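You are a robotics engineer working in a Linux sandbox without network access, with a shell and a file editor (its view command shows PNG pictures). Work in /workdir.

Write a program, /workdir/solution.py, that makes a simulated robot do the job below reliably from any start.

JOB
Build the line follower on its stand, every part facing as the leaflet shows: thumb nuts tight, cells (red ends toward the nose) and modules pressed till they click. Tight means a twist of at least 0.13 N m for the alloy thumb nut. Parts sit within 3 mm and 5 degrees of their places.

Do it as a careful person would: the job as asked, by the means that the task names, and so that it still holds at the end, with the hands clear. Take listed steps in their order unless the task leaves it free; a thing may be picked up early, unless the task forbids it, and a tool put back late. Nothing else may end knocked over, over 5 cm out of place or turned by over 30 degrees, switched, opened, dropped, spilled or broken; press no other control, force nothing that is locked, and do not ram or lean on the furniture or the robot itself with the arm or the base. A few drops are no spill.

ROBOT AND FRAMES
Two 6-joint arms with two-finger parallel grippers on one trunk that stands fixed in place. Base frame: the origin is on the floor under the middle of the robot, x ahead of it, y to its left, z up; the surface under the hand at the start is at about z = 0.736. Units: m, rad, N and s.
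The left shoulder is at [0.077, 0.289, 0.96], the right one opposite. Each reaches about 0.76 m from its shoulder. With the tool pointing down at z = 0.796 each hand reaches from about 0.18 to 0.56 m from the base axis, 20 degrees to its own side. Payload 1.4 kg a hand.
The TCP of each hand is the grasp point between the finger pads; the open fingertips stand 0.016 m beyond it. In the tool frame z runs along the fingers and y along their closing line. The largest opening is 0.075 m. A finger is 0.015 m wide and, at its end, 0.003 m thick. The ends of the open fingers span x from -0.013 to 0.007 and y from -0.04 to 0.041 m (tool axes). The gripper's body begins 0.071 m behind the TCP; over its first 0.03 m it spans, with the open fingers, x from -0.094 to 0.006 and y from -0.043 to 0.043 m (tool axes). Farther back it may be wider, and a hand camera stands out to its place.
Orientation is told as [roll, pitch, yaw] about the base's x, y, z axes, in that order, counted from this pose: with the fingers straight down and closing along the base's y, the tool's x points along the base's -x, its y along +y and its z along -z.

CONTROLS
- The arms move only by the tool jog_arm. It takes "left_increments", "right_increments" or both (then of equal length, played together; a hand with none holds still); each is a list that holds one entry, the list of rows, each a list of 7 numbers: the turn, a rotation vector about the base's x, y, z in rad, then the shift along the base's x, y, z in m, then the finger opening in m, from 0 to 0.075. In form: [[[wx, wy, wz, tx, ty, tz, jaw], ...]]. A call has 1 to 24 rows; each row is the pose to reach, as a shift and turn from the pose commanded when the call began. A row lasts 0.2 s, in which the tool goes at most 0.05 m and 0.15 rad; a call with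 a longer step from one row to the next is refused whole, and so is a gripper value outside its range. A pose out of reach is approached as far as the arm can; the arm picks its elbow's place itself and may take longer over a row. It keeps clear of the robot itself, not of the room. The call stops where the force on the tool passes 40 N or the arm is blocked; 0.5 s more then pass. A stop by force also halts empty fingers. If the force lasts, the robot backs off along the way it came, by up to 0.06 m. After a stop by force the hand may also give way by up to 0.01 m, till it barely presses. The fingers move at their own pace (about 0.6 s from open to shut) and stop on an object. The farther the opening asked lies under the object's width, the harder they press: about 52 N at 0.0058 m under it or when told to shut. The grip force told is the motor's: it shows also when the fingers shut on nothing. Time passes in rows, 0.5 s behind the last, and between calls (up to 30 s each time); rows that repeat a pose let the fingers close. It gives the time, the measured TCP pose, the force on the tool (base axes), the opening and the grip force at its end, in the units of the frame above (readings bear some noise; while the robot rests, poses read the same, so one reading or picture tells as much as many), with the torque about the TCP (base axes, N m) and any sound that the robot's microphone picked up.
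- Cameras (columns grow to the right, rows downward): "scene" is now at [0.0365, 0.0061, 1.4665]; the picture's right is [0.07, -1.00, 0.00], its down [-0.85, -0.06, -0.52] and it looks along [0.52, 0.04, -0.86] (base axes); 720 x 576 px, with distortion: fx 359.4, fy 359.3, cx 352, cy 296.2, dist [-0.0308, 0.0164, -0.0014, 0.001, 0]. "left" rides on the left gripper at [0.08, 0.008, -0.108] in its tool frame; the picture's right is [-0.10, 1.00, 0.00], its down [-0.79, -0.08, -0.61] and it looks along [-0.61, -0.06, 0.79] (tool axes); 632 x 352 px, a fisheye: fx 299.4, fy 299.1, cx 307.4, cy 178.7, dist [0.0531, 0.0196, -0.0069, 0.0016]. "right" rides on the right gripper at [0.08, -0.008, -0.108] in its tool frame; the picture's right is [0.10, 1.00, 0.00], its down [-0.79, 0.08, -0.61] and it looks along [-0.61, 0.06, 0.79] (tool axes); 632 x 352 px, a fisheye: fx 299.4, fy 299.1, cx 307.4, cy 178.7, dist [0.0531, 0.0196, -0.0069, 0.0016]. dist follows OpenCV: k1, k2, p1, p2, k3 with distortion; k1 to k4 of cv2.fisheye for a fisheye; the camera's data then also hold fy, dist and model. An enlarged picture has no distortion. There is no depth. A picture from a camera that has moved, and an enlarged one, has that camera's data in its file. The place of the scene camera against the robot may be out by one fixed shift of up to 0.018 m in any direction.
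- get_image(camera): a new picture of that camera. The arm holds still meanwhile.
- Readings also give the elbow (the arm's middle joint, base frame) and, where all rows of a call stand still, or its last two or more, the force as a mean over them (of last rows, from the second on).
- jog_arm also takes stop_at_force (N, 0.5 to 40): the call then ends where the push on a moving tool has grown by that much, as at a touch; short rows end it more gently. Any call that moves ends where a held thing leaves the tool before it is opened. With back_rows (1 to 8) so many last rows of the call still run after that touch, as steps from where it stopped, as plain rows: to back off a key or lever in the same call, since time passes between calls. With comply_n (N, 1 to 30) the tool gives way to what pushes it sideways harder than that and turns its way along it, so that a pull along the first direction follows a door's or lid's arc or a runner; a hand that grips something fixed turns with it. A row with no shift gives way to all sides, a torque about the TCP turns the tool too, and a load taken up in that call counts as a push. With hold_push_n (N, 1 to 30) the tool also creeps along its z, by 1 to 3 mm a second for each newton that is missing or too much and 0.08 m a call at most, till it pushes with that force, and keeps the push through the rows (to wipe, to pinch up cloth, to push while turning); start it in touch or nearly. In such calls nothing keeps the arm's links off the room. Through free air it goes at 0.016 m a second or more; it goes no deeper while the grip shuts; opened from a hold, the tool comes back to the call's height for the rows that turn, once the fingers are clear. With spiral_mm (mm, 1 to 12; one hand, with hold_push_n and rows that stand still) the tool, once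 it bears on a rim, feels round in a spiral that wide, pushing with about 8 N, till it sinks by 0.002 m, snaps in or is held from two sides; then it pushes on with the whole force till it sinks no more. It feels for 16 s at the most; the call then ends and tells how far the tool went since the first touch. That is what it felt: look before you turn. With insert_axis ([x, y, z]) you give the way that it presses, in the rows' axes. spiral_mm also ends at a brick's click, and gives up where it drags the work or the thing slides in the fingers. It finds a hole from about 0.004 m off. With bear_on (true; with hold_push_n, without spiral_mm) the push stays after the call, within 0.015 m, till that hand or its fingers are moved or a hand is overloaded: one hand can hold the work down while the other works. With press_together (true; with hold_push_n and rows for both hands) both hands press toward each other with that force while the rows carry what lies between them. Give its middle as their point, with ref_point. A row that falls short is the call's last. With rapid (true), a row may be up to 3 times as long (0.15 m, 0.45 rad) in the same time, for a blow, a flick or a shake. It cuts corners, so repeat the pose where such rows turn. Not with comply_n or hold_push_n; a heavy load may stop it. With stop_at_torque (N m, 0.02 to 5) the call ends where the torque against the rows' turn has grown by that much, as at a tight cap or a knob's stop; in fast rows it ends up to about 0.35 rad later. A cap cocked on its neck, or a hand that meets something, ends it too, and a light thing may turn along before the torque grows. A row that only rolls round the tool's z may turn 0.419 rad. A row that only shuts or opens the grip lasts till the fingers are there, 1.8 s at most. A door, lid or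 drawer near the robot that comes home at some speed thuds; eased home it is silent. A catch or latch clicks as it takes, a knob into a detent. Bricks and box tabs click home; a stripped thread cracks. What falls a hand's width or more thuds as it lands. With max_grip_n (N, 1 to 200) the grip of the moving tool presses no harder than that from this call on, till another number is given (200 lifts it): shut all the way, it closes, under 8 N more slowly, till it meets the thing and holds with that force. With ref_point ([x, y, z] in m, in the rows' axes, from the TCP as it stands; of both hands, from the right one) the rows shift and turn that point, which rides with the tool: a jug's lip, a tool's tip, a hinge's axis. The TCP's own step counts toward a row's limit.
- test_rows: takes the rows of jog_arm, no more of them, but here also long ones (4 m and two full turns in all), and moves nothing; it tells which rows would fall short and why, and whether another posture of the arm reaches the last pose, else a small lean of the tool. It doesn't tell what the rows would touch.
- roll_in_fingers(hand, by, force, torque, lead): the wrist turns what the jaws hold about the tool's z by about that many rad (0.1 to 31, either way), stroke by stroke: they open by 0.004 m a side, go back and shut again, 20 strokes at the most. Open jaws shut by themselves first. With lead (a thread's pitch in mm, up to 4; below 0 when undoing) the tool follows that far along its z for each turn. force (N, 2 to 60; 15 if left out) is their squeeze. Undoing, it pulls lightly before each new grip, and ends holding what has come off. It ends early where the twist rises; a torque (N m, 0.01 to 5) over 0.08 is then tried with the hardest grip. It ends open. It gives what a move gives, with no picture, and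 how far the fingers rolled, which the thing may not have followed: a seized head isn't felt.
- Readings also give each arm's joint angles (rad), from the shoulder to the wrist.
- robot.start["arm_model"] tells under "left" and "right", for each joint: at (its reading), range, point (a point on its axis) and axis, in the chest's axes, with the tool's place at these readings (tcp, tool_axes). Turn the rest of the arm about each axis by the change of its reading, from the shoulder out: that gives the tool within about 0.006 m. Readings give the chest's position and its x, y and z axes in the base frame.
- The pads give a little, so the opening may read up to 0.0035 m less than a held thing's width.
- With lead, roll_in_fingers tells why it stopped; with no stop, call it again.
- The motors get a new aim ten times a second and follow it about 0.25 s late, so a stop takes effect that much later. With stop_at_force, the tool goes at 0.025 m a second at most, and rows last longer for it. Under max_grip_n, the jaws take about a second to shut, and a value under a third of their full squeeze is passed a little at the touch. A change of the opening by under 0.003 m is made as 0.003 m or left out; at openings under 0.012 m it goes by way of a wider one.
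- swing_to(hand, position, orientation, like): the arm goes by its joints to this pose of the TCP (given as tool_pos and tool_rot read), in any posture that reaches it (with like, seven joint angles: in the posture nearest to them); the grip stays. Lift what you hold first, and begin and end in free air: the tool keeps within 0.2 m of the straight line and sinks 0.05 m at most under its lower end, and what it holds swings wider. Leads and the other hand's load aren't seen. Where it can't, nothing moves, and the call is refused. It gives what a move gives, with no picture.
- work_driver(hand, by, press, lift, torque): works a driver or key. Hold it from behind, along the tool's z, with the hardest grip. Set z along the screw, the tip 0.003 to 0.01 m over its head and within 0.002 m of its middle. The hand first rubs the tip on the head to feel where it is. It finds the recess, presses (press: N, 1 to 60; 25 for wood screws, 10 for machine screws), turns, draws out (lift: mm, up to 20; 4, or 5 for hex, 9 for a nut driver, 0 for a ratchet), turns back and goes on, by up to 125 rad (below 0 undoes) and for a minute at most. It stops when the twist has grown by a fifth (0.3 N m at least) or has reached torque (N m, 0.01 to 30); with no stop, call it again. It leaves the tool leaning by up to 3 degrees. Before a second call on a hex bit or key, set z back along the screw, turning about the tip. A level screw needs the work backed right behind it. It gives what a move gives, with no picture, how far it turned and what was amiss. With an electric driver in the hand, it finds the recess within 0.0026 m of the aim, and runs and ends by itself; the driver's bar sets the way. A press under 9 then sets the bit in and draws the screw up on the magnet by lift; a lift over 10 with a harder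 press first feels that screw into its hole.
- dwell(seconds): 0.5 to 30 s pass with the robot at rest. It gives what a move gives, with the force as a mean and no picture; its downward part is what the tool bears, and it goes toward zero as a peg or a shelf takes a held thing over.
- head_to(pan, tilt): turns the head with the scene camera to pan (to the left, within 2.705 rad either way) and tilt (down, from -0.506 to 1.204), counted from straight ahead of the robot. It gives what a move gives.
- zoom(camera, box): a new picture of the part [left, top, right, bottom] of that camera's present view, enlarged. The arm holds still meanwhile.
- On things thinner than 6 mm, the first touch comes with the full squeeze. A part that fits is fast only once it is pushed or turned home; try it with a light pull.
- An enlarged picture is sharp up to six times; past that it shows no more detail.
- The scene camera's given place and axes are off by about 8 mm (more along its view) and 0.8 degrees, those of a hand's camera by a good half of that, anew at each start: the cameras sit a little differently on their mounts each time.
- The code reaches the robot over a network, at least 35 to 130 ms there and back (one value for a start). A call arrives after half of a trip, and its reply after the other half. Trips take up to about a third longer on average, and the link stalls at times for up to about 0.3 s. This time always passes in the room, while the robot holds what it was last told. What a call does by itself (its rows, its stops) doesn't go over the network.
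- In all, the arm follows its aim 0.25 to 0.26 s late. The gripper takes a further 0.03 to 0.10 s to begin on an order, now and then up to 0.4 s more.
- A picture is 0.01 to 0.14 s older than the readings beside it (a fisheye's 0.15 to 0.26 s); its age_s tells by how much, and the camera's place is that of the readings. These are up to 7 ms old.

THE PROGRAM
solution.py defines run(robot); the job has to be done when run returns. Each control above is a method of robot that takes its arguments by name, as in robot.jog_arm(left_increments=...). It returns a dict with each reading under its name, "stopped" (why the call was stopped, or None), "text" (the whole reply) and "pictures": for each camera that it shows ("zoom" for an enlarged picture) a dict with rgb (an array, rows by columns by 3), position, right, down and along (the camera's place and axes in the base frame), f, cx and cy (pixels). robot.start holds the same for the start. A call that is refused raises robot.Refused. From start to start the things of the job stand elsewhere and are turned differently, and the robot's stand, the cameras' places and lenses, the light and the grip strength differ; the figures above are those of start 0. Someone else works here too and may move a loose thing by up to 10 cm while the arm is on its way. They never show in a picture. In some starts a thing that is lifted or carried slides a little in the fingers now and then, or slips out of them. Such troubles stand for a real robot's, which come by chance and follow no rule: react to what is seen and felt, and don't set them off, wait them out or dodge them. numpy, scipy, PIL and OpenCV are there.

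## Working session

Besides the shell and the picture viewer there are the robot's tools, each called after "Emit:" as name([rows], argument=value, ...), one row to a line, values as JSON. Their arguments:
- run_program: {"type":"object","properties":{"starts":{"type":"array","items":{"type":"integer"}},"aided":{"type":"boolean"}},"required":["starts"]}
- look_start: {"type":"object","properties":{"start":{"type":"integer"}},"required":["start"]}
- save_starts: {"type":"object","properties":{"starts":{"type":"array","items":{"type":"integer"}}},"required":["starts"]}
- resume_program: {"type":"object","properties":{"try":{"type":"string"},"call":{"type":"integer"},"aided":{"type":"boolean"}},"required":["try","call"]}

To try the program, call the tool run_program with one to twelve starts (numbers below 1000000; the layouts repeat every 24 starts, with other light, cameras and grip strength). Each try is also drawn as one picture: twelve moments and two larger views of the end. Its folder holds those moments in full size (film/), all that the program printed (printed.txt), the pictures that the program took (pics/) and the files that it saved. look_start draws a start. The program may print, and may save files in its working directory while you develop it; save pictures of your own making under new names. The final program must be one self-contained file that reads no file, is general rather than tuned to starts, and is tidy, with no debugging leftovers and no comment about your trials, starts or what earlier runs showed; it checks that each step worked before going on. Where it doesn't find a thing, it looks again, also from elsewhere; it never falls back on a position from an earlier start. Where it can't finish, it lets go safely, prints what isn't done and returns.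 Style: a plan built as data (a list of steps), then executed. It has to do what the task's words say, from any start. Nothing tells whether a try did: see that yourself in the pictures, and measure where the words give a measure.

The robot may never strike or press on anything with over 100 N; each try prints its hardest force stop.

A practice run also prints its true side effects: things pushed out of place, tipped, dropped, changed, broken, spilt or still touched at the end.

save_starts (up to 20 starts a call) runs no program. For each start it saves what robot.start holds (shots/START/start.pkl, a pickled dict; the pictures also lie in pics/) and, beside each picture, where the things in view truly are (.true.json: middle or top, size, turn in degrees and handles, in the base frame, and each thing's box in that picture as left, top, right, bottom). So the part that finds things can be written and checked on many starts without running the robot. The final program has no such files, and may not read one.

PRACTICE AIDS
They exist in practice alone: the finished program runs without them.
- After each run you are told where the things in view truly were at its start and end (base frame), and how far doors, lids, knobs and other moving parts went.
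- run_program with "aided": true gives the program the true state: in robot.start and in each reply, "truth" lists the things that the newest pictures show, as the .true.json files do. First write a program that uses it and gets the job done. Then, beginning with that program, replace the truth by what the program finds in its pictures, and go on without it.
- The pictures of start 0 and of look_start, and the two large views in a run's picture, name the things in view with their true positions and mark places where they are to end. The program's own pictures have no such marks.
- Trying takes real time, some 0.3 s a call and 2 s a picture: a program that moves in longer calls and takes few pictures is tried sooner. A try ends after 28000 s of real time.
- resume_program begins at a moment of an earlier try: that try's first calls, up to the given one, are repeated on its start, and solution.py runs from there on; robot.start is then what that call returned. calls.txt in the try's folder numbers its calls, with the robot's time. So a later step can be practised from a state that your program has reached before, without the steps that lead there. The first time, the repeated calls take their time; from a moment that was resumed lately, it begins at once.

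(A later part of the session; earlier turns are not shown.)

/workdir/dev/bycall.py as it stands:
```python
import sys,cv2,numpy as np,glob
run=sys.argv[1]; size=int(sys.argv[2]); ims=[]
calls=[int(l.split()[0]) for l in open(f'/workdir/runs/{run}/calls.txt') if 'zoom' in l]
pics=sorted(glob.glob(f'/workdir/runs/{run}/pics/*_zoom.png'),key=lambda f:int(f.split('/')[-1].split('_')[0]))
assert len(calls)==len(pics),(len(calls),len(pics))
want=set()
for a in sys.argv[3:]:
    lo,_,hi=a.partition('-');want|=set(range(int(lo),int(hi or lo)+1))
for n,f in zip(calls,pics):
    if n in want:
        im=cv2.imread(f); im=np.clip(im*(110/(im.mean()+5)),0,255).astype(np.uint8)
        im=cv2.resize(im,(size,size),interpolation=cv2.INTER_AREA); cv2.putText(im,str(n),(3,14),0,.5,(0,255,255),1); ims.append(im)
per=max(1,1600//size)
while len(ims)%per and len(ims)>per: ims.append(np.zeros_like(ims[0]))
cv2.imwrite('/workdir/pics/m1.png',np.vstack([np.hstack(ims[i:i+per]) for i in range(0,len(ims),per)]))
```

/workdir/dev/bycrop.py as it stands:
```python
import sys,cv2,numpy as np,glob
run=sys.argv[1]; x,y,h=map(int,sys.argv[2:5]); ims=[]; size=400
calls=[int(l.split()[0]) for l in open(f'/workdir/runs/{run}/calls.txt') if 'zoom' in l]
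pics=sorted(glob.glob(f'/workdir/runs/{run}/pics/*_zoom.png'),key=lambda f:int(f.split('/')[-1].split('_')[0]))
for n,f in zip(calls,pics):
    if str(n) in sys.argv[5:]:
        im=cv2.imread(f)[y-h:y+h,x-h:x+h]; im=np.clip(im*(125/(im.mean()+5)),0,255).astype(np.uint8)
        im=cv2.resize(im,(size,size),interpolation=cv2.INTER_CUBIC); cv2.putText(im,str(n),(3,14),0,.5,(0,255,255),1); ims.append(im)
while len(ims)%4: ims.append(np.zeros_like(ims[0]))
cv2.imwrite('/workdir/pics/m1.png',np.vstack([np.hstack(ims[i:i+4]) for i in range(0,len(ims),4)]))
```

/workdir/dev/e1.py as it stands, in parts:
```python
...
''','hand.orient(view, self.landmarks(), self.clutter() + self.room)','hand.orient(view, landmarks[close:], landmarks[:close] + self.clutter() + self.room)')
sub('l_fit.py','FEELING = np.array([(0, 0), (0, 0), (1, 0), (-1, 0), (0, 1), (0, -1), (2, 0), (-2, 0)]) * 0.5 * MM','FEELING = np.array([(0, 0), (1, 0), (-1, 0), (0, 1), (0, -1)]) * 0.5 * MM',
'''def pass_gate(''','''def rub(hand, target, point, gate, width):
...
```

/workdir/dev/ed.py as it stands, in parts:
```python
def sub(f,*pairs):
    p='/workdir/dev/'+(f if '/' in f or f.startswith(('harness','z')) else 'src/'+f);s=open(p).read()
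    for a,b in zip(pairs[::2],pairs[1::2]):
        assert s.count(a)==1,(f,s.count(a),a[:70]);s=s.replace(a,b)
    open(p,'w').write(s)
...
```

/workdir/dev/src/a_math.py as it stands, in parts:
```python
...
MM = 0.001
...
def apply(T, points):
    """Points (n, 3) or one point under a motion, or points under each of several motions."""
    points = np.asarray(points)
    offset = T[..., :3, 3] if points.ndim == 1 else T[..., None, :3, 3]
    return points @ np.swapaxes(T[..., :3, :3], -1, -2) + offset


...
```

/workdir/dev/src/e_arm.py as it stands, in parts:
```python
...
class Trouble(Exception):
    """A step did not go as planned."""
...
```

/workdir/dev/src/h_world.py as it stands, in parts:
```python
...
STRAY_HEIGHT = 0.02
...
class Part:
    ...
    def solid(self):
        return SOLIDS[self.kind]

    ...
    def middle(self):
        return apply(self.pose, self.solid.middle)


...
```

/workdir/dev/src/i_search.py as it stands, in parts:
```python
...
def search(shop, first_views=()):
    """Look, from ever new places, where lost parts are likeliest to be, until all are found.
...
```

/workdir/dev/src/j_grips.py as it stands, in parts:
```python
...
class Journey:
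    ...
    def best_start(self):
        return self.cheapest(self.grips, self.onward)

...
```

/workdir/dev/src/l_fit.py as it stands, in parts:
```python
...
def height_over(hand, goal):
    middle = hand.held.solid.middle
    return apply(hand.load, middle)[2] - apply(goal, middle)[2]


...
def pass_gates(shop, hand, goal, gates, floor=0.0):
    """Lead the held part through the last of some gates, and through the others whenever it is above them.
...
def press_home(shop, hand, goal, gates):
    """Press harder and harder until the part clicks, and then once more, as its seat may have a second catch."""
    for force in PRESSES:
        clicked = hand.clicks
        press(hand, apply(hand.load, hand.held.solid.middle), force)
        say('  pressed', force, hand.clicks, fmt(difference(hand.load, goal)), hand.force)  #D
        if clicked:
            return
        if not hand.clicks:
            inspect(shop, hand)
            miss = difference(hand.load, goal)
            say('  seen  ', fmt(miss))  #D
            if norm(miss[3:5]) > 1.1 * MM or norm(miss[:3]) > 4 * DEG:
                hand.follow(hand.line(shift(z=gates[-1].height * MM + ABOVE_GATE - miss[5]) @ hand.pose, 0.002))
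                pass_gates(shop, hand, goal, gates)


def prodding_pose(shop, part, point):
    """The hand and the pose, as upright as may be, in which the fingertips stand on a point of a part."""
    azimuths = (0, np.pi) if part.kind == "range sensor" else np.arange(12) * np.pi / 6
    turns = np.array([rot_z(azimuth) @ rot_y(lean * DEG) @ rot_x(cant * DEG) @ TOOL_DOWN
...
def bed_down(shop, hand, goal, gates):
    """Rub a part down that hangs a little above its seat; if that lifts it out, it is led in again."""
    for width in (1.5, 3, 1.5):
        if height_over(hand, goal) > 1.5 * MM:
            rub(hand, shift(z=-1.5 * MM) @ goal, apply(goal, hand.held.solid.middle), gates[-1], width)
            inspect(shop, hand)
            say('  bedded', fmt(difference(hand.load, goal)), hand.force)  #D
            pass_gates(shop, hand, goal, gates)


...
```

```bash
cd /workdir; cp final_064.py solution.py; cd dev; grep -v '#D' src/k_handle.py; grep -v '#D' src/f_eye.py | sed -n '71,200p'
```

```text
# ----------------------------------------------------------------------------
# Picking up and putting down
# ----------------------------------------------------------------------------

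HOVER = 0.03
PROD = 0.004
RAKING = 0.04
TIP = np.array([0, 0, 0.014])


def backed(tool, distance):
    """A pose of the tool, drawn back in the plane of its fingers and as steeply as may be."""
    closing = tool[:3, 1]
    return shift(*(distance * unit(UP - closing * closing[2]))) @ tool


def nearest_likeness(kind, pose, reference):
    """Of the poses in which a part looks the same, the one that is turned least from another."""
    likenesses = pose @ SYMMETRIES[kind]
    return likenesses[np.argmax(np.sum(likenesses[:, :3, :3] * reference[:3, :3], axis=(1, 2)))]


def see_held(shop, hand, view):
    """Find how a part sits in the fingers, where it may have slid or turned; false if it ought to show and does not."""
    tool, solid = view.pose @ inverse(hand.mount), hand.held.solid
    others = shop.landmarks() + shop.clutter() + [(gripper(hand.gap), tool)]
    axes, pivot = np.kron(np.eye(2), tool[:3, :3]), apply(tool, np.array([0, 0, 0.012]))

    def fitted(expected, start, spread, reaches):
        prior = axes @ stiffness(np.array([1, 3 * spread, 1]) * DEG,
                                 np.array([1.5 * spread, 0.5, 0.4 * spread]) * MM) @ axes.T
        fit = fit_edges([view], [(solid, expected)], others, pivot, 4 * prior, reaches, start @ inverse(expected), 4)
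        return fit, fit.motion @ expected

    fit, pose = fitted(tool @ hand.first_hold, tool @ hand.hold, 1, (16, 8, 4, 3))
    if fit.match < min(0.6, hand.match - 0.1):
        guesses = []
        for angle in np.array([0, -10, 10, -22, 22, -36, 36]) * DEG:
            turned = turn_about(rot(tool[:3, 1] * angle), pivot) @ tool @ hand.hold
            for score, turn in search_shift(view, [(solid, turned)], others, 0.1 * view.f):
                guesses.append((score * (1 - 0.4 * abs(angle)), shift(*(apply(turn, pivot) - pivot)) @ turned))
        starts = [guess for _, guess in sorted(guesses, key=lambda guess: -guess[0])[:3]]
        ray = unit(pivot - view.pose[:3, 3])
        starts = [shift(*(depth * MM * ray)) @ start for start in starts for depth in (0, 7, -7)]
        slid = max([(fit, pose)] + [fitted(start, start, 5, (14, 7, 4, 3)) for start in starts],
                   key=lambda item: item[0].worth)
        if slid[0].match > max(0.3, fit.match + 0.1):
            fit, pose = slid
            hand.first_hold = inverse(tool) @ pose
    if fit.match > 0.3:
        hand.hold, hand.match = inverse(tool) @ pose, fit.match
    return not 0 < fit.match <= 0.3


def view_of_held(shop, hand, width=0.0):
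    return shop.look(hand, apply(hand.load, hand.held.solid.middle), max(width, 0.13, hand.held.solid.span + 0.03))


def inspect(shop, hand, width=0.0):
    """Look at a held part and at what is round it, and once more closely if it does not show."""
    if not any(see_held(shop, hand, view_of_held(shop, hand, size)) for size in (width, 0)):
        raise Trouble(f"the {hand.held.kind} does not show in the fingers")


def close_on(shop, part, start):
    """From above a part, bring the fingers round it and shut them."""
    hand, grip, width = start.hand, start.grip, start.width
    tool = part.pose @ grip
    hand.approach(tool)
    hand.settle(tool, apply(tool, TIP), np.diag(1 / np.r_[[min(0.03, 0.5 * MM / width)] * 3, MM, MM, 0.8 * MM]))
    miss = inverse(hand.pose) @ tool
    if norm(miss[:3, 3]) > 0.004:
        raise Trouble(f"the fingers do not get round the {part.kind}")
    hand.grip(width - 0.005 if width > 0.012 else 0, 0)
    if not width - 0.0042 < hand.gap < width + 0.001 + 0.02 * abs(start.skew):
        raise Trouble(f"the fingers have missed the {part.kind}")
    in_plane = difference(inverse(hand.pose) @ tool, np.eye(4)) * [0, 1, 0, 1, 0, 1]
    hand.hold = hand.first_hold = moved(np.eye(4), in_plane) @ inverse(grip)
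    hand.held, hand.width, hand.weight, hand.match = part, width, WEIGHTS.get(part.kind, 0.0), 1.0
    part.on_rest = part.on_chassis = False
    shop.parts.remove(part)


def rake_strokes(shop, journey):
    """The ways to set the fingertips behind a part and draw it along: each one's cost, hand, first pose and way."""
    part, terrain = journey.part, shop.terrain()
    outline, fingers = apply(part.pose, outer_points(part.kind)), opened(np.vstack([FINGERTIPS, FINGER_ROOTS]), PROD)
    turns = np.array([rot_z(azimuth) @ rot_y(lean * DEG) @ rot_z(roll) @ TOOL_DOWN
                      for azimuth in np.arange(24) * np.pi / 12
                      for lean in (8, 25, 40, 50, 57) for roll in np.arange(12) * np.pi / 6])
    soles = np.c_[turns[:, :2, 2] * 0.015, apply(frame(turns), opened(FINGERTIPS, PROD))[..., 2].min(1)]
    for way, share in itertools.product(COMPASS, (0.35, 0.65)):
        drops = journey.terrain.clearance(outline + np.outer(np.linspace(0.2, 1, 9) * RAKING, way)[:, None], 2)
        if drops.min() < -2 * MM:
            continue
        later = copy.copy(journey)
        later.part = Part(part.kind, shift(*RAKING * way) @ part.pose)
        worth = min(later.any_start().cost, 30 + 10 * way[1]) + drops.max() / MM + 8 * share
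        tools = frame(turns, np.r_[part.middle[:2],
                                   np.interp(share, (0, 1), (outline[:, 2].min(), outline[:, 2].max()))] - soles)
        for _ in range(int(part.solid.span / 0.004) + 12):
            tools[terrain.clearance(apply(tools, fingers), 3) < 0, :3, 3] -= 2 * MM * way
        stroke = np.array([shift(*step) @ tools for step in (HOVER * UP, 0 * way, RAKING / 2 * way, RAKING * way)])
        clear = ((terrain.clearance(apply(tools, fingers), 3) >= 0)
                 & (journey.terrain.clearance(apply(stroke, fingers), 3).min(0) >= 0)
                 & (terrain.clearance(apply(stroke, HAND_BODY), 7).min(0) > 0.004))
        for hand in shop.hands:
            q = hand.calibration.rough_joints(stroke)
            effort = strain(q).max(0)
            possible = clear & (effort < 1) & (plinth_clearance(hand, q).min(0) > 0)
            costs = worth + 3 * effort + 3 * turns[:, 2, 2] - 2 * np.abs(turns[:, :, 1] @ way)
            costs = np.where(possible, costs, np.inf)
            if possible.any():
                yield costs.min(), hand, tools[costs.argmin()], way


def rake(shop, journey):
    """Draw a part that cannot be gripped to where it can."""
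    part, expected = journey.part, journey.part.middle
    stroke = None if part.on_rest else min(rake_strokes(shop, journey), key=lambda stroke: stroke[0], default=None)
    if stroke is None:
        check_on(shop, shop.go_and_see(part.middle, 0.4, [hand.camera[:3, 3] for hand in shop.hands]), part)
        raise Trouble(f"there is no way to grip the {part.kind}")
    _, hand, tool, way = stroke
    hand.jaw = PROD
    shop.travel(hand, hand.joints(shift(z=HOVER) @ tool))
    check_on(shop, hand, part)
    if norm(part.middle - expected) < 0.005:
        tool = shift(*(part.middle - expected)) @ tool
        hand.approach(tool)
        hand.settle(tool, apply(tool, TIP), np.diag(1 / np.repeat([0.05, 1.5 * MM], 3)))
        hand.follow(hand.line(shift(*(RAKING + 0.004) * way) @ tool, 0.004))
        part.pose = lying(part.kind, part.pose[:3, :3], part.middle + RAKING * way, journey.terrain)
        hand.follow(hand.line(shift(*(HOVER * UP - 0.008 * way)) @ hand.pose, 0.008))


def pick_up(shop, journey):
    """Take the part of a journey from where it lies; gives the hand that holds it."""
    part = journey.part
    for _ in range(4):
        start, expected = journey.start(), part.pose
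        if not np.isfinite(start.cost):
            rake(shop, journey)
            continue
        hand, skew = start.hand, inverse(expected) @ turn_about(rot_z(start.skew), part.middle) @ expected
        grip, hand.jaw = skew @ start.grip, start.opening
        shop.travel(hand, hand.joints(backed(expected @ grip, HOVER)))
        check_on(shop, hand, part)
        part.pose = nearest_likeness(part.kind, part.pose, expected)
        change = difference(part.pose @ grip, expected @ grip)
        if norm(change[3:]) < 0.005 and norm(change[:3]) < 9 * DEG:
            part.pose = part.pose @ skew
            close_on(shop, part, start)
            hand.follow(hand.line(backed(hand.pose, HOVER), 0.011))
            inspect(shop, hand)
            return hand
    raise Trouble(f"the {part.kind} is never where it was seen")


def let_go(shop, hand, opening):
    """Open the fingers, so that the part belongs to the bench again."""
    part = hand.give_up()
    shop.parts.append(part)
    hand.grip(opening)
    return part


def withdraw(hand):
    hand.follow(hand.line(backed(hand.pose, 0.024), 0.009))


def put_down(shop, hand, pose, opening):
    kind, terrain = hand.held.kind, shop.terrain()
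    shop.travel(hand, hand.joints(shift(z=0.02) @ pose @ inverse(hand.hold)))
    if not see_held(shop, hand, view_of_held(shop, hand, 0.3)):
        see_held(shop, hand, view_of_held(shop, hand))
    tool = pose @ inverse(hand.hold)
    fingers = apply(tool, opened(FINGERTIPS, [hand.width, opening]).reshape(-1, 3))
    tool = shift(z=max(0.0, -terrain.clearance(fingers))) @ tool
    hand.approach(tool)
    part = let_go(shop, hand, opening)
    part.pose = lying(kind, settled(kind, pose[:3, :3]), part.middle, terrain)
    withdraw(hand)
    return max(fits, key=lambda fit: fit.match)


class Hand(Arm):
    """An arm with its camera, with what it holds and with the poses in which it came to grief."""

    def __init__(self, robot, hand, board):
        super().__init__(robot, hand, board)
        lens = robot.start["pictures"][hand]
        self.focal = np.array([[lens["f"], 0, lens["cx"]], [0, lens["fy"], lens["cy"]], [0, 0, 1]])
        self.distortion = np.array(lens["dist"], float)
        self.frame_size = np.array(lens["rgb"].shape[1::-1])
        self.told_mount = inverse(read_pose(robot.start, hand)) @ camera_pose(lens)
        self.mount = self.told_mount
        self.held, self.width, self.match = None, 0.0, 1.0
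        self.hold = self.first_hold = np.eye(4)
        self.mishaps = ()

    @property
    def load(self):
        """The pose of the held part."""
        return self.pose @ self.hold

    @property
    def empty(self):
        return self.gap < self.width - 0.0055

    def give_up(self):
        """The part that was held, with its last pose."""
        part, self.held, self.weight = self.held, None, 0.0
        part.pose = self.load
        return part

    def send(self, aims, jaws=None, **options):
        reply = super().send(aims, jaws, **options)
        if self.held and self.empty:
            raise Trouble(f"the {self.held.kind} slipped out of the fingers")
        return reply

    @property
    def camera(self):
        return self.pose @ self.mount

    def picture(self, direction, half):
        """An enlarged picture round a direction of the camera, with this half of its angle."""
        rays = np.array([[direction[:2] / max(direction[2], 0.02), (np.tan(half), 0)]])
        middle, side = cv2.fisheye.distortPoints(rays, self.focal, self.distortion)[0]
        reach = (side[0] - self.focal[0, 2], 10)
        box = np.clip([middle - reach, middle + reach], [(0, 0), (40, 20)], self.frame_size - [(40, 20), (0, 0)])
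        if not self.rested:
            time.sleep(SETTLING)
            self.rested = True
        reply = self.robot.zoom(camera=self.hand, box=box.ravel().tolist())
        picture = reply["pictures"]["zoom"]
        self.listen(reply)
        self.take_pose(camera_pose(picture) @ inverse(self.told_mount))
        return picture

    def view(self, point, width):
        """A view of at least this width round a point."""
        direction = apply(inverse(self.camera), point)
        beyond = max(0.0, np.arctan2(abs(direction[1]), direction[2]) - 0.52)
        half = np.clip(beyond + np.arctan(width / 2 / norm(direction)), 0.2, 0.92)
        return View(self.picture(direction, half), self.camera)

    def bodies(self, tool=None):
        tool = self.pose if tool is None else tool
        return [(gripper(self.gap), tool)] + ([(self.held.solid, tool @ self.hold)] if self.held else [])

    def learn_mount(self):
        """Find where the camera sits on the hand from pictures of the fingers."""
        prior, self.calibration.sightings = stiffness(0.7 * DEG, 5 * MM), []
        for opening, half in ((OPEN, 0.5), (0.02, 0.38)):
            if abs(self.gap - opening) > 0.002:
                self.grip(opening)
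            picture = self.picture(apply(inverse(self.mount), np.array([0, 0, -0.008])), half)
            fit = fit_fingers(View(picture, self.mount), self.gap, prior)
            if fit.match < 0.55:
                raise Trouble(f"the {self.hand} camera does not show its fingers")
            self.mount, prior = inverse(fit.motion) @ self.mount, fit.certainty / 4

    def orient(self, view, landmarks, others, trust):
        """Correct a view's pose, and the arm's calibration, by things whose places are known.

        The points of an edge err together, so however many they are, they count as a few.
        """
        pivot, doubt = self.pose[:3, 3], self.calibration.doubt(self.q)
        spread = np.sqrt(np.diag(doubt))
        reach = view.f * (norm(spread[:3]) + norm(spread[3:]) / view.pose[2, 3])
        prior = np.linalg.inv(4 * doubt)

        def fitted(start, first):
            return fit_edges([view], landmarks, shifted(others, start) + self.bodies(), pivot, prior,
                             (first, 0.45 * first, 4, 3)[int(first < 12):], start, spacing=8)

        fits = [fitted(np.eye(4), np.clip(1.5 * reach, 10, 24))]
        if reach > 14 or fits[0].match < 0.55:
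            variances, turns = np.linalg.eigh(doubt[:3, :3])
            steps = (doubt[:, :3] @ turns / np.sqrt(variances)).T[1:]
            rolls, guesses = np.linspace(-0.12, 0.12, 7) if reach > 0.05 * view.f else (-0.02, 0, 0.02), []
            for counts in itertools.product(*[range(-2, 3) if norm(step[:3]) > 0.03 else [0] for step in steps]):
                start = motion(counts @ steps, pivot)
                found = search_shift(view, shifted(landmarks, start), shifted(others, start) + self.bodies(),
                                     np.clip(3 * reach, 40, 80), rolls, count=3)
                guesses += [(score, turn @ start) for score, turn in found]
            fits += [fitted(guess, 20) for _, guess in sorted(guesses, key=lambda guess: -guess[0])[:4]]
        fit = max(fits, key=lambda fit: fit.match)
        view.oriented = fit.match > 0.45 and fit.support > (12 if reach < 0.05 * view.f else 120)
        if view.oriented:
            view.pose = inverse(fit.motion) @ view.pose
            others = others + self.bodies(view.pose @ inverse(self.mount))
            fit = fit_edges([view], landmarks, others, pivot, prior / 4, (3,), spacing=6)
            scatter = (4 + fit.support / 15) * np.linalg.inv(fit.certainty)
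            seen = twist_of(inverse(fit.motion) @ view.pose @ inverse(self.camera), pivot)
            view.pose = motion(doubt @ np.linalg.solve(doubt + scatter / trust, seen), pivot) @ self.camera
            self.calibration.learn(self.q, view.pose @ inverse(self.mount), scatter)
```

```bash
cd /workdir/dev; cat > g10.py <<'EOF'
import glob,re,collections,numpy as np,sys
fin=collections.defaultdict(list);top=collections.defaultdict(list)
for f in sorted(glob.glob('../runs/*/log.txt')):
    if int(f.split('/')[2][:3])<int(sys.argv[1]): continue
    step=None;last=None;seq=[]
    for l in open(f):
        m=re.search(r'STEP (\d+)',l)
        if m: step=int(m.group(1));seq=[]
        m=re.search(r'\] +(dipped|seen|rubbed|down|bedded) +\[(.*?)\]',l)
        if m: seq.append((m.group(1),np.array(m.group(2).split(),float)))
        if 'TROUBLE' in l: seq=[]
        if ('located' in l) and seq and step in (0,1,2,3,6,7,8):
            k={0:'drive',1:'drive',2:'bar',6:'deck'}.get(step,'nut')
            fin[k].append((seq[-1][1][5],np.hypot(*seq[-1][1][3:5]),f.split('/')[2],step))
            if k=='nut': top[k]+=[(round(v[5],1),round(seq[-1][1][5],1)) for n,v in seq if n in('seen','rubbed') and v[5]>4][:1]
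            seq=[]
for k,v in fin.items():
    z=np.array([x[0] for x in v]);a=np.array([x[1] for x in v])
    print(k,len(z),'z pct',np.round(np.percentile(z,[0,5,25,50,75,95,100]),1),'aside',np.round(np.percentile(a,[50,95,100]),1),[(round(float(x[0]),1),x[2],x[3]) for x in v if x[0]>2.6][:8])
print([(float(a),float(b)) for a,b in sorted(top['nut'])])
EOF
python g10.py 46; grep -v '#D' src/i_search.py | sed -n '/^def lose/,$p'; grep -n "on_chassis\|STRAY_HEIGHT" src/*.py
```

```text
drive 121 z pct [-0.8 -0.4  0.1  0.4  0.8  1.4  6.6] aside [0.7 1.7 4.2] [(6.6, '049_start67', 1)]
bar 58 z pct [-1.2 -0.9 -0.3  0.3  0.9  1.4  1.4] aside [0.9 1.9 2.4] []
nut 166 z pct [-2.5 -1.3 -0.3  0.2  0.7  1.5  3.6] aside [0.5 1.5 2.9] [(3.6, '046_start31', 7)]
deck 57 z pct [-2.1 -0.4  0.   0.2  0.5  1.4  2.9] aside [0.8 1.3 2.3] [(2.9, '047_start61', 6)]
[(4.2, -0.9), (4.2, -0.2), (4.2, 0.4), (4.2, 0.5), (4.2, 1.1), (4.2, 1.2), (4.2, 1.5), (4.3, 1.4), (4.4, 0.4), (4.4, 0.5), (4.5, -0.8), (4.5, -0.5), (4.5, 0.6), (4.6, -1.1), (4.7, -1.3), (4.9, -2.2), (4.9, -1.9), (4.9, -0.1), (4.9, 0.6), (5.0, -1.3), (5.0, 0.5), (5.1, -0.3), (5.2, -0.9), (5.2, -0.1), (5.3, -0.2), (5.4, -0.1), (5.5, -1.3), (5.5, -1.2), (5.5, -0.2), (5.5, -0.2), (5.5, -0.2), (5.6, -1.3), (5.6, 0.1), (5.6, 2.3), (5.7, 0.0), (5.8, 0.3), (5.9, -0.5), (5.9, 0.4), (5.9, 0.6), (5.9, 1.0), (6.0, -1.0), (6.0, 0.4), (6.1, -0.2), (6.2, 0.3), (6.3, 0.5), (6.3, 0.8), (6.4, -0.2), (6.4, 0.2), (6.5, 0.0), (6.5, 0.5), (6.6, 0.3), (6.7, 0.0), (6.7, 0.5), (6.7, 0.9), (6.8, 0.6), (6.9, 0.2), (6.9, 0.8), (7.1, 0.7), (7.1, 0.8), (7.2, 0.5), (7.2, 0.8), (7.2, 0.9), (7.3, 0.7), (7.6, 1.5), (7.8, 1.4), (8.2, 1.7)]
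def lose(shop, part):
    if part in shop.parts:
        shop.parts.remove(part)
    shop.lost.append(Part(part.kind, part.pose))


def regain(shop, found):
    """A finding takes the place of a lost part of its kind, or else of one that was seen less surely.

    Only a part that has gone astray can lie on top of other things.
    """
    if found is None:
        return
    on_bench = apply(found.pose, SOLIDS[found.kind].corners)[:, 2].min() < 0.006
    missing = [part for part in shop.lost if part.kind == found.kind and (on_bench or part.pose is not None)]
    doubtful = [part for part in shop.parts if part.kind == found.kind and on_bench and part.match < found.match - 0.1]
    for stock, rivals in ((shop.lost, missing), (shop.parts, doubtful)):
        if rivals:
            stock.remove(min(rivals, key=lambda part: part.match))
            shop.parts.append(Part(found.kind, found.pose, match=found.match))
            return


def locate(shop, hand, part, guesses, seat=None):
    """Find a part on the chassis from guesses of its pose; tells whether it shows.

    One view tells little of its distance, so if it seems to be below its seat, it is in truth that much nearer.
    """
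    others = [known.body for known in shop.parts if known is not part] + shop.fixtures
    view = shop.look(hand, part.middle, max(0.13, part.solid.span + 0.04), part)
    others += hand.bodies(view.pose @ inverse(hand.mount))
    fits = [(fit_edges([view], [(part.solid, start)], others, part.middle, stiffness(1.5 * DEG, MM), (12, 6, 3),
                       spacing=4), start)
            for start in guesses]
    fit, start = max(fits, key=lambda item: item[0].match)
    if fit.match > 0.4:
        part.pose = fit.motion @ start
        sight = part.middle - view.pose[:3, 3]
        sunk = 0.0 if seat is None else max(0.0, (apply(seat, part.solid.middle) - part.middle)[2])
        part.pose = shift(*sunk * sight / sight[2]) @ part.pose
    return fit.match > 0.4


def check_on(shop, hand, part):
    """Look at a part that a hand hovers over; it counts as lost if it is not there."""
    wide = shop.look(hand, part.middle, 0.4)
    if part.on_chassis and locate(shop, hand, part, [part.pose]):
        return
    kinds = sorted({other.kind for other in [part, *shop.lost]})
    found = study(shop, hand, part.middle, kinds, max(0.11, part.solid.span + 0.05), part)
    if not found or found.kind != part.kind:
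        lose(shop, part)
        take_stock(shop, hand, wide)
        raise Trouble(f"the {part.kind} is no longer where it was")
    part.pose, part.match = found.pose, 1.0
src/h_world.py:6:STRAY_HEIGHT = 0.02
src/h_world.py:15:    on_chassis: bool = False
src/h_world.py:87:        return np.minimum.reduce([terrain.clearance(points, 14), points[..., 2].min(-1) - STRAY_HEIGHT, apart,
src/i_search.py:80:        fallen = [part for part in strayed if part in shop.lost and part.middle[2] > STRAY_HEIGHT]
src/i_search.py:177:    if part.on_chassis and locate(shop, hand, part, [part.pose]):
src/k_handle.py:86:    part.on_rest = part.on_chassis = False
src/n_plan.py:83:                  key=lambda journey: (not journey.part.on_chassis, journey.best_start().cost), default=None)
src/n_plan.py:136:        part.on_chassis = True
```

```bash
cd /workdir/dev; awk '/STEP 7/,/STEP 8/' ../runs/046_start31/log.txt | grep -E "dipped|rubbed|down|bedded|located|TROUBLE|start" | head -12 | cut -c1-120; python - <<'EOF'
from ed import sub
sub('l_fit.py','''    """Rub a part down that hangs a little above its seat; if that lifts it out, it is led in again."""
''','''    """Rub a part down that hangs a little above its seat; if that lifts it out, it is led in again.

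    It may be let go only when it is nearer to its seat than to its last gate, as it could still be resting on that.
    """
''','''            pass_gates(shop, hand, goal, gates)


def insert''','''            pass_gates(shop, hand, goal, gates)
    if height_over(hand, goal) > gates[-1].height * MM / 2:
        raise Trouble(f"the {hand.held.kind} does not go all the way down")


def insert''')
sub('n_plan.py','(not journey.part.on_chassis, journey.best_start().cost)','(not journey.part.in_the_way, journey.best_start().cost)')
EOF
sed -n 1,34p src/h_world.py; cat z7.py
```

```text
[370 639s] start thumb nut 17.83 right width 17.8 33.8 skew 0.0 along [-0.5  -0.01 -0.87] tip [ 2.12 -0.    9.17] 43
[380 666s]   put down [-0.31 -0.11 -0.23 -0.62  0.02  1.2 ] [ 0.21 -2.16  4.88]
[382 668s] start thumb nut 7.46 left width 17.8 33.8 skew 0.0 along [ 0.77 -0.   -0.64] tip [1.05 0.28 5.26] 43
[403 696s]   dipped [-0.49 -0.84 -0.94 -0.06  0.38  3.18] gate 6.5 [-0.27 -3.16  1.75]
[405 697s]   down [ 0.12 -0.4   0.82 -0.48  1.84  3.61] [ 1.8   9.26 -0.96]
[408 700s]   located thumb nut 0.96 [-0.1  -0.06  0.01 -0.2   0.93  0.14]
[410 704s]   located thumb nut 0.86 [ 0.02 -0.24  0.02 -0.24  0.2   0.29]
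[477 850s]   located thumb nut 0.84 [ 0.1   0.06  0.   -0.39  0.32  0.13]
# ----------------------------------------------------------------------------
# What is known of the bench, and getting about above it
# ----------------------------------------------------------------------------

FOLDED = np.array([0.3, -0.5, 0.2, 1.4, 0, 0])
STRAY_HEIGHT = 0.02


@dataclass(eq=False)
class Part:
    kind: str
    pose: np.ndarray
    fitted: str = ""
    on_rest: bool = False
    on_chassis: bool = False
    thread: float = 0.0
    match: float = 1.0

    @property
    def solid(self):
        return SOLIDS[self.kind]

    @property
    def body(self):
        return self.solid, self.pose

    @property
    def middle(self):
        return apply(self.pose, self.solid.middle)


class Workshop:
    """The two hands and the parts that lie about or are fitted; a held part belongs to its hand."""

def experiment(robot):
    shop = restore(BLOB)
    for h in shop.hands:
        h.q = h.aim = h.motors = backward(inverse(h.stand) @ read_pose(robot.start, h.hand)); h.take(robot.start); h.jaw = h.gap
    shop.working = None
    for p in list(shop.parts):
        if p.kind == 'thumb nut' and not p.fitted: p.pose, p.on_chassis = shift(.072, 0, .068), True
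    do_steps(shop, [8], 12)
```

```bash
cd /workdir/dev; python - <<'EOF'
from ed import sub
sub('h_world.py','''        return apply(self.pose, self.solid.middle)


class Workshop''','''        return apply(self.pose, self.solid.middle)

    @property
    def in_the_way(self):
        """Whether it has been left on the chassis or has fallen onto it."""
        return self.middle[2] > STRAY_HEIGHT and not (self.fitted or self.on_rest)


class Workshop''')
EOF
python build.py z2.py z3.py
```

```text
(no output)
```

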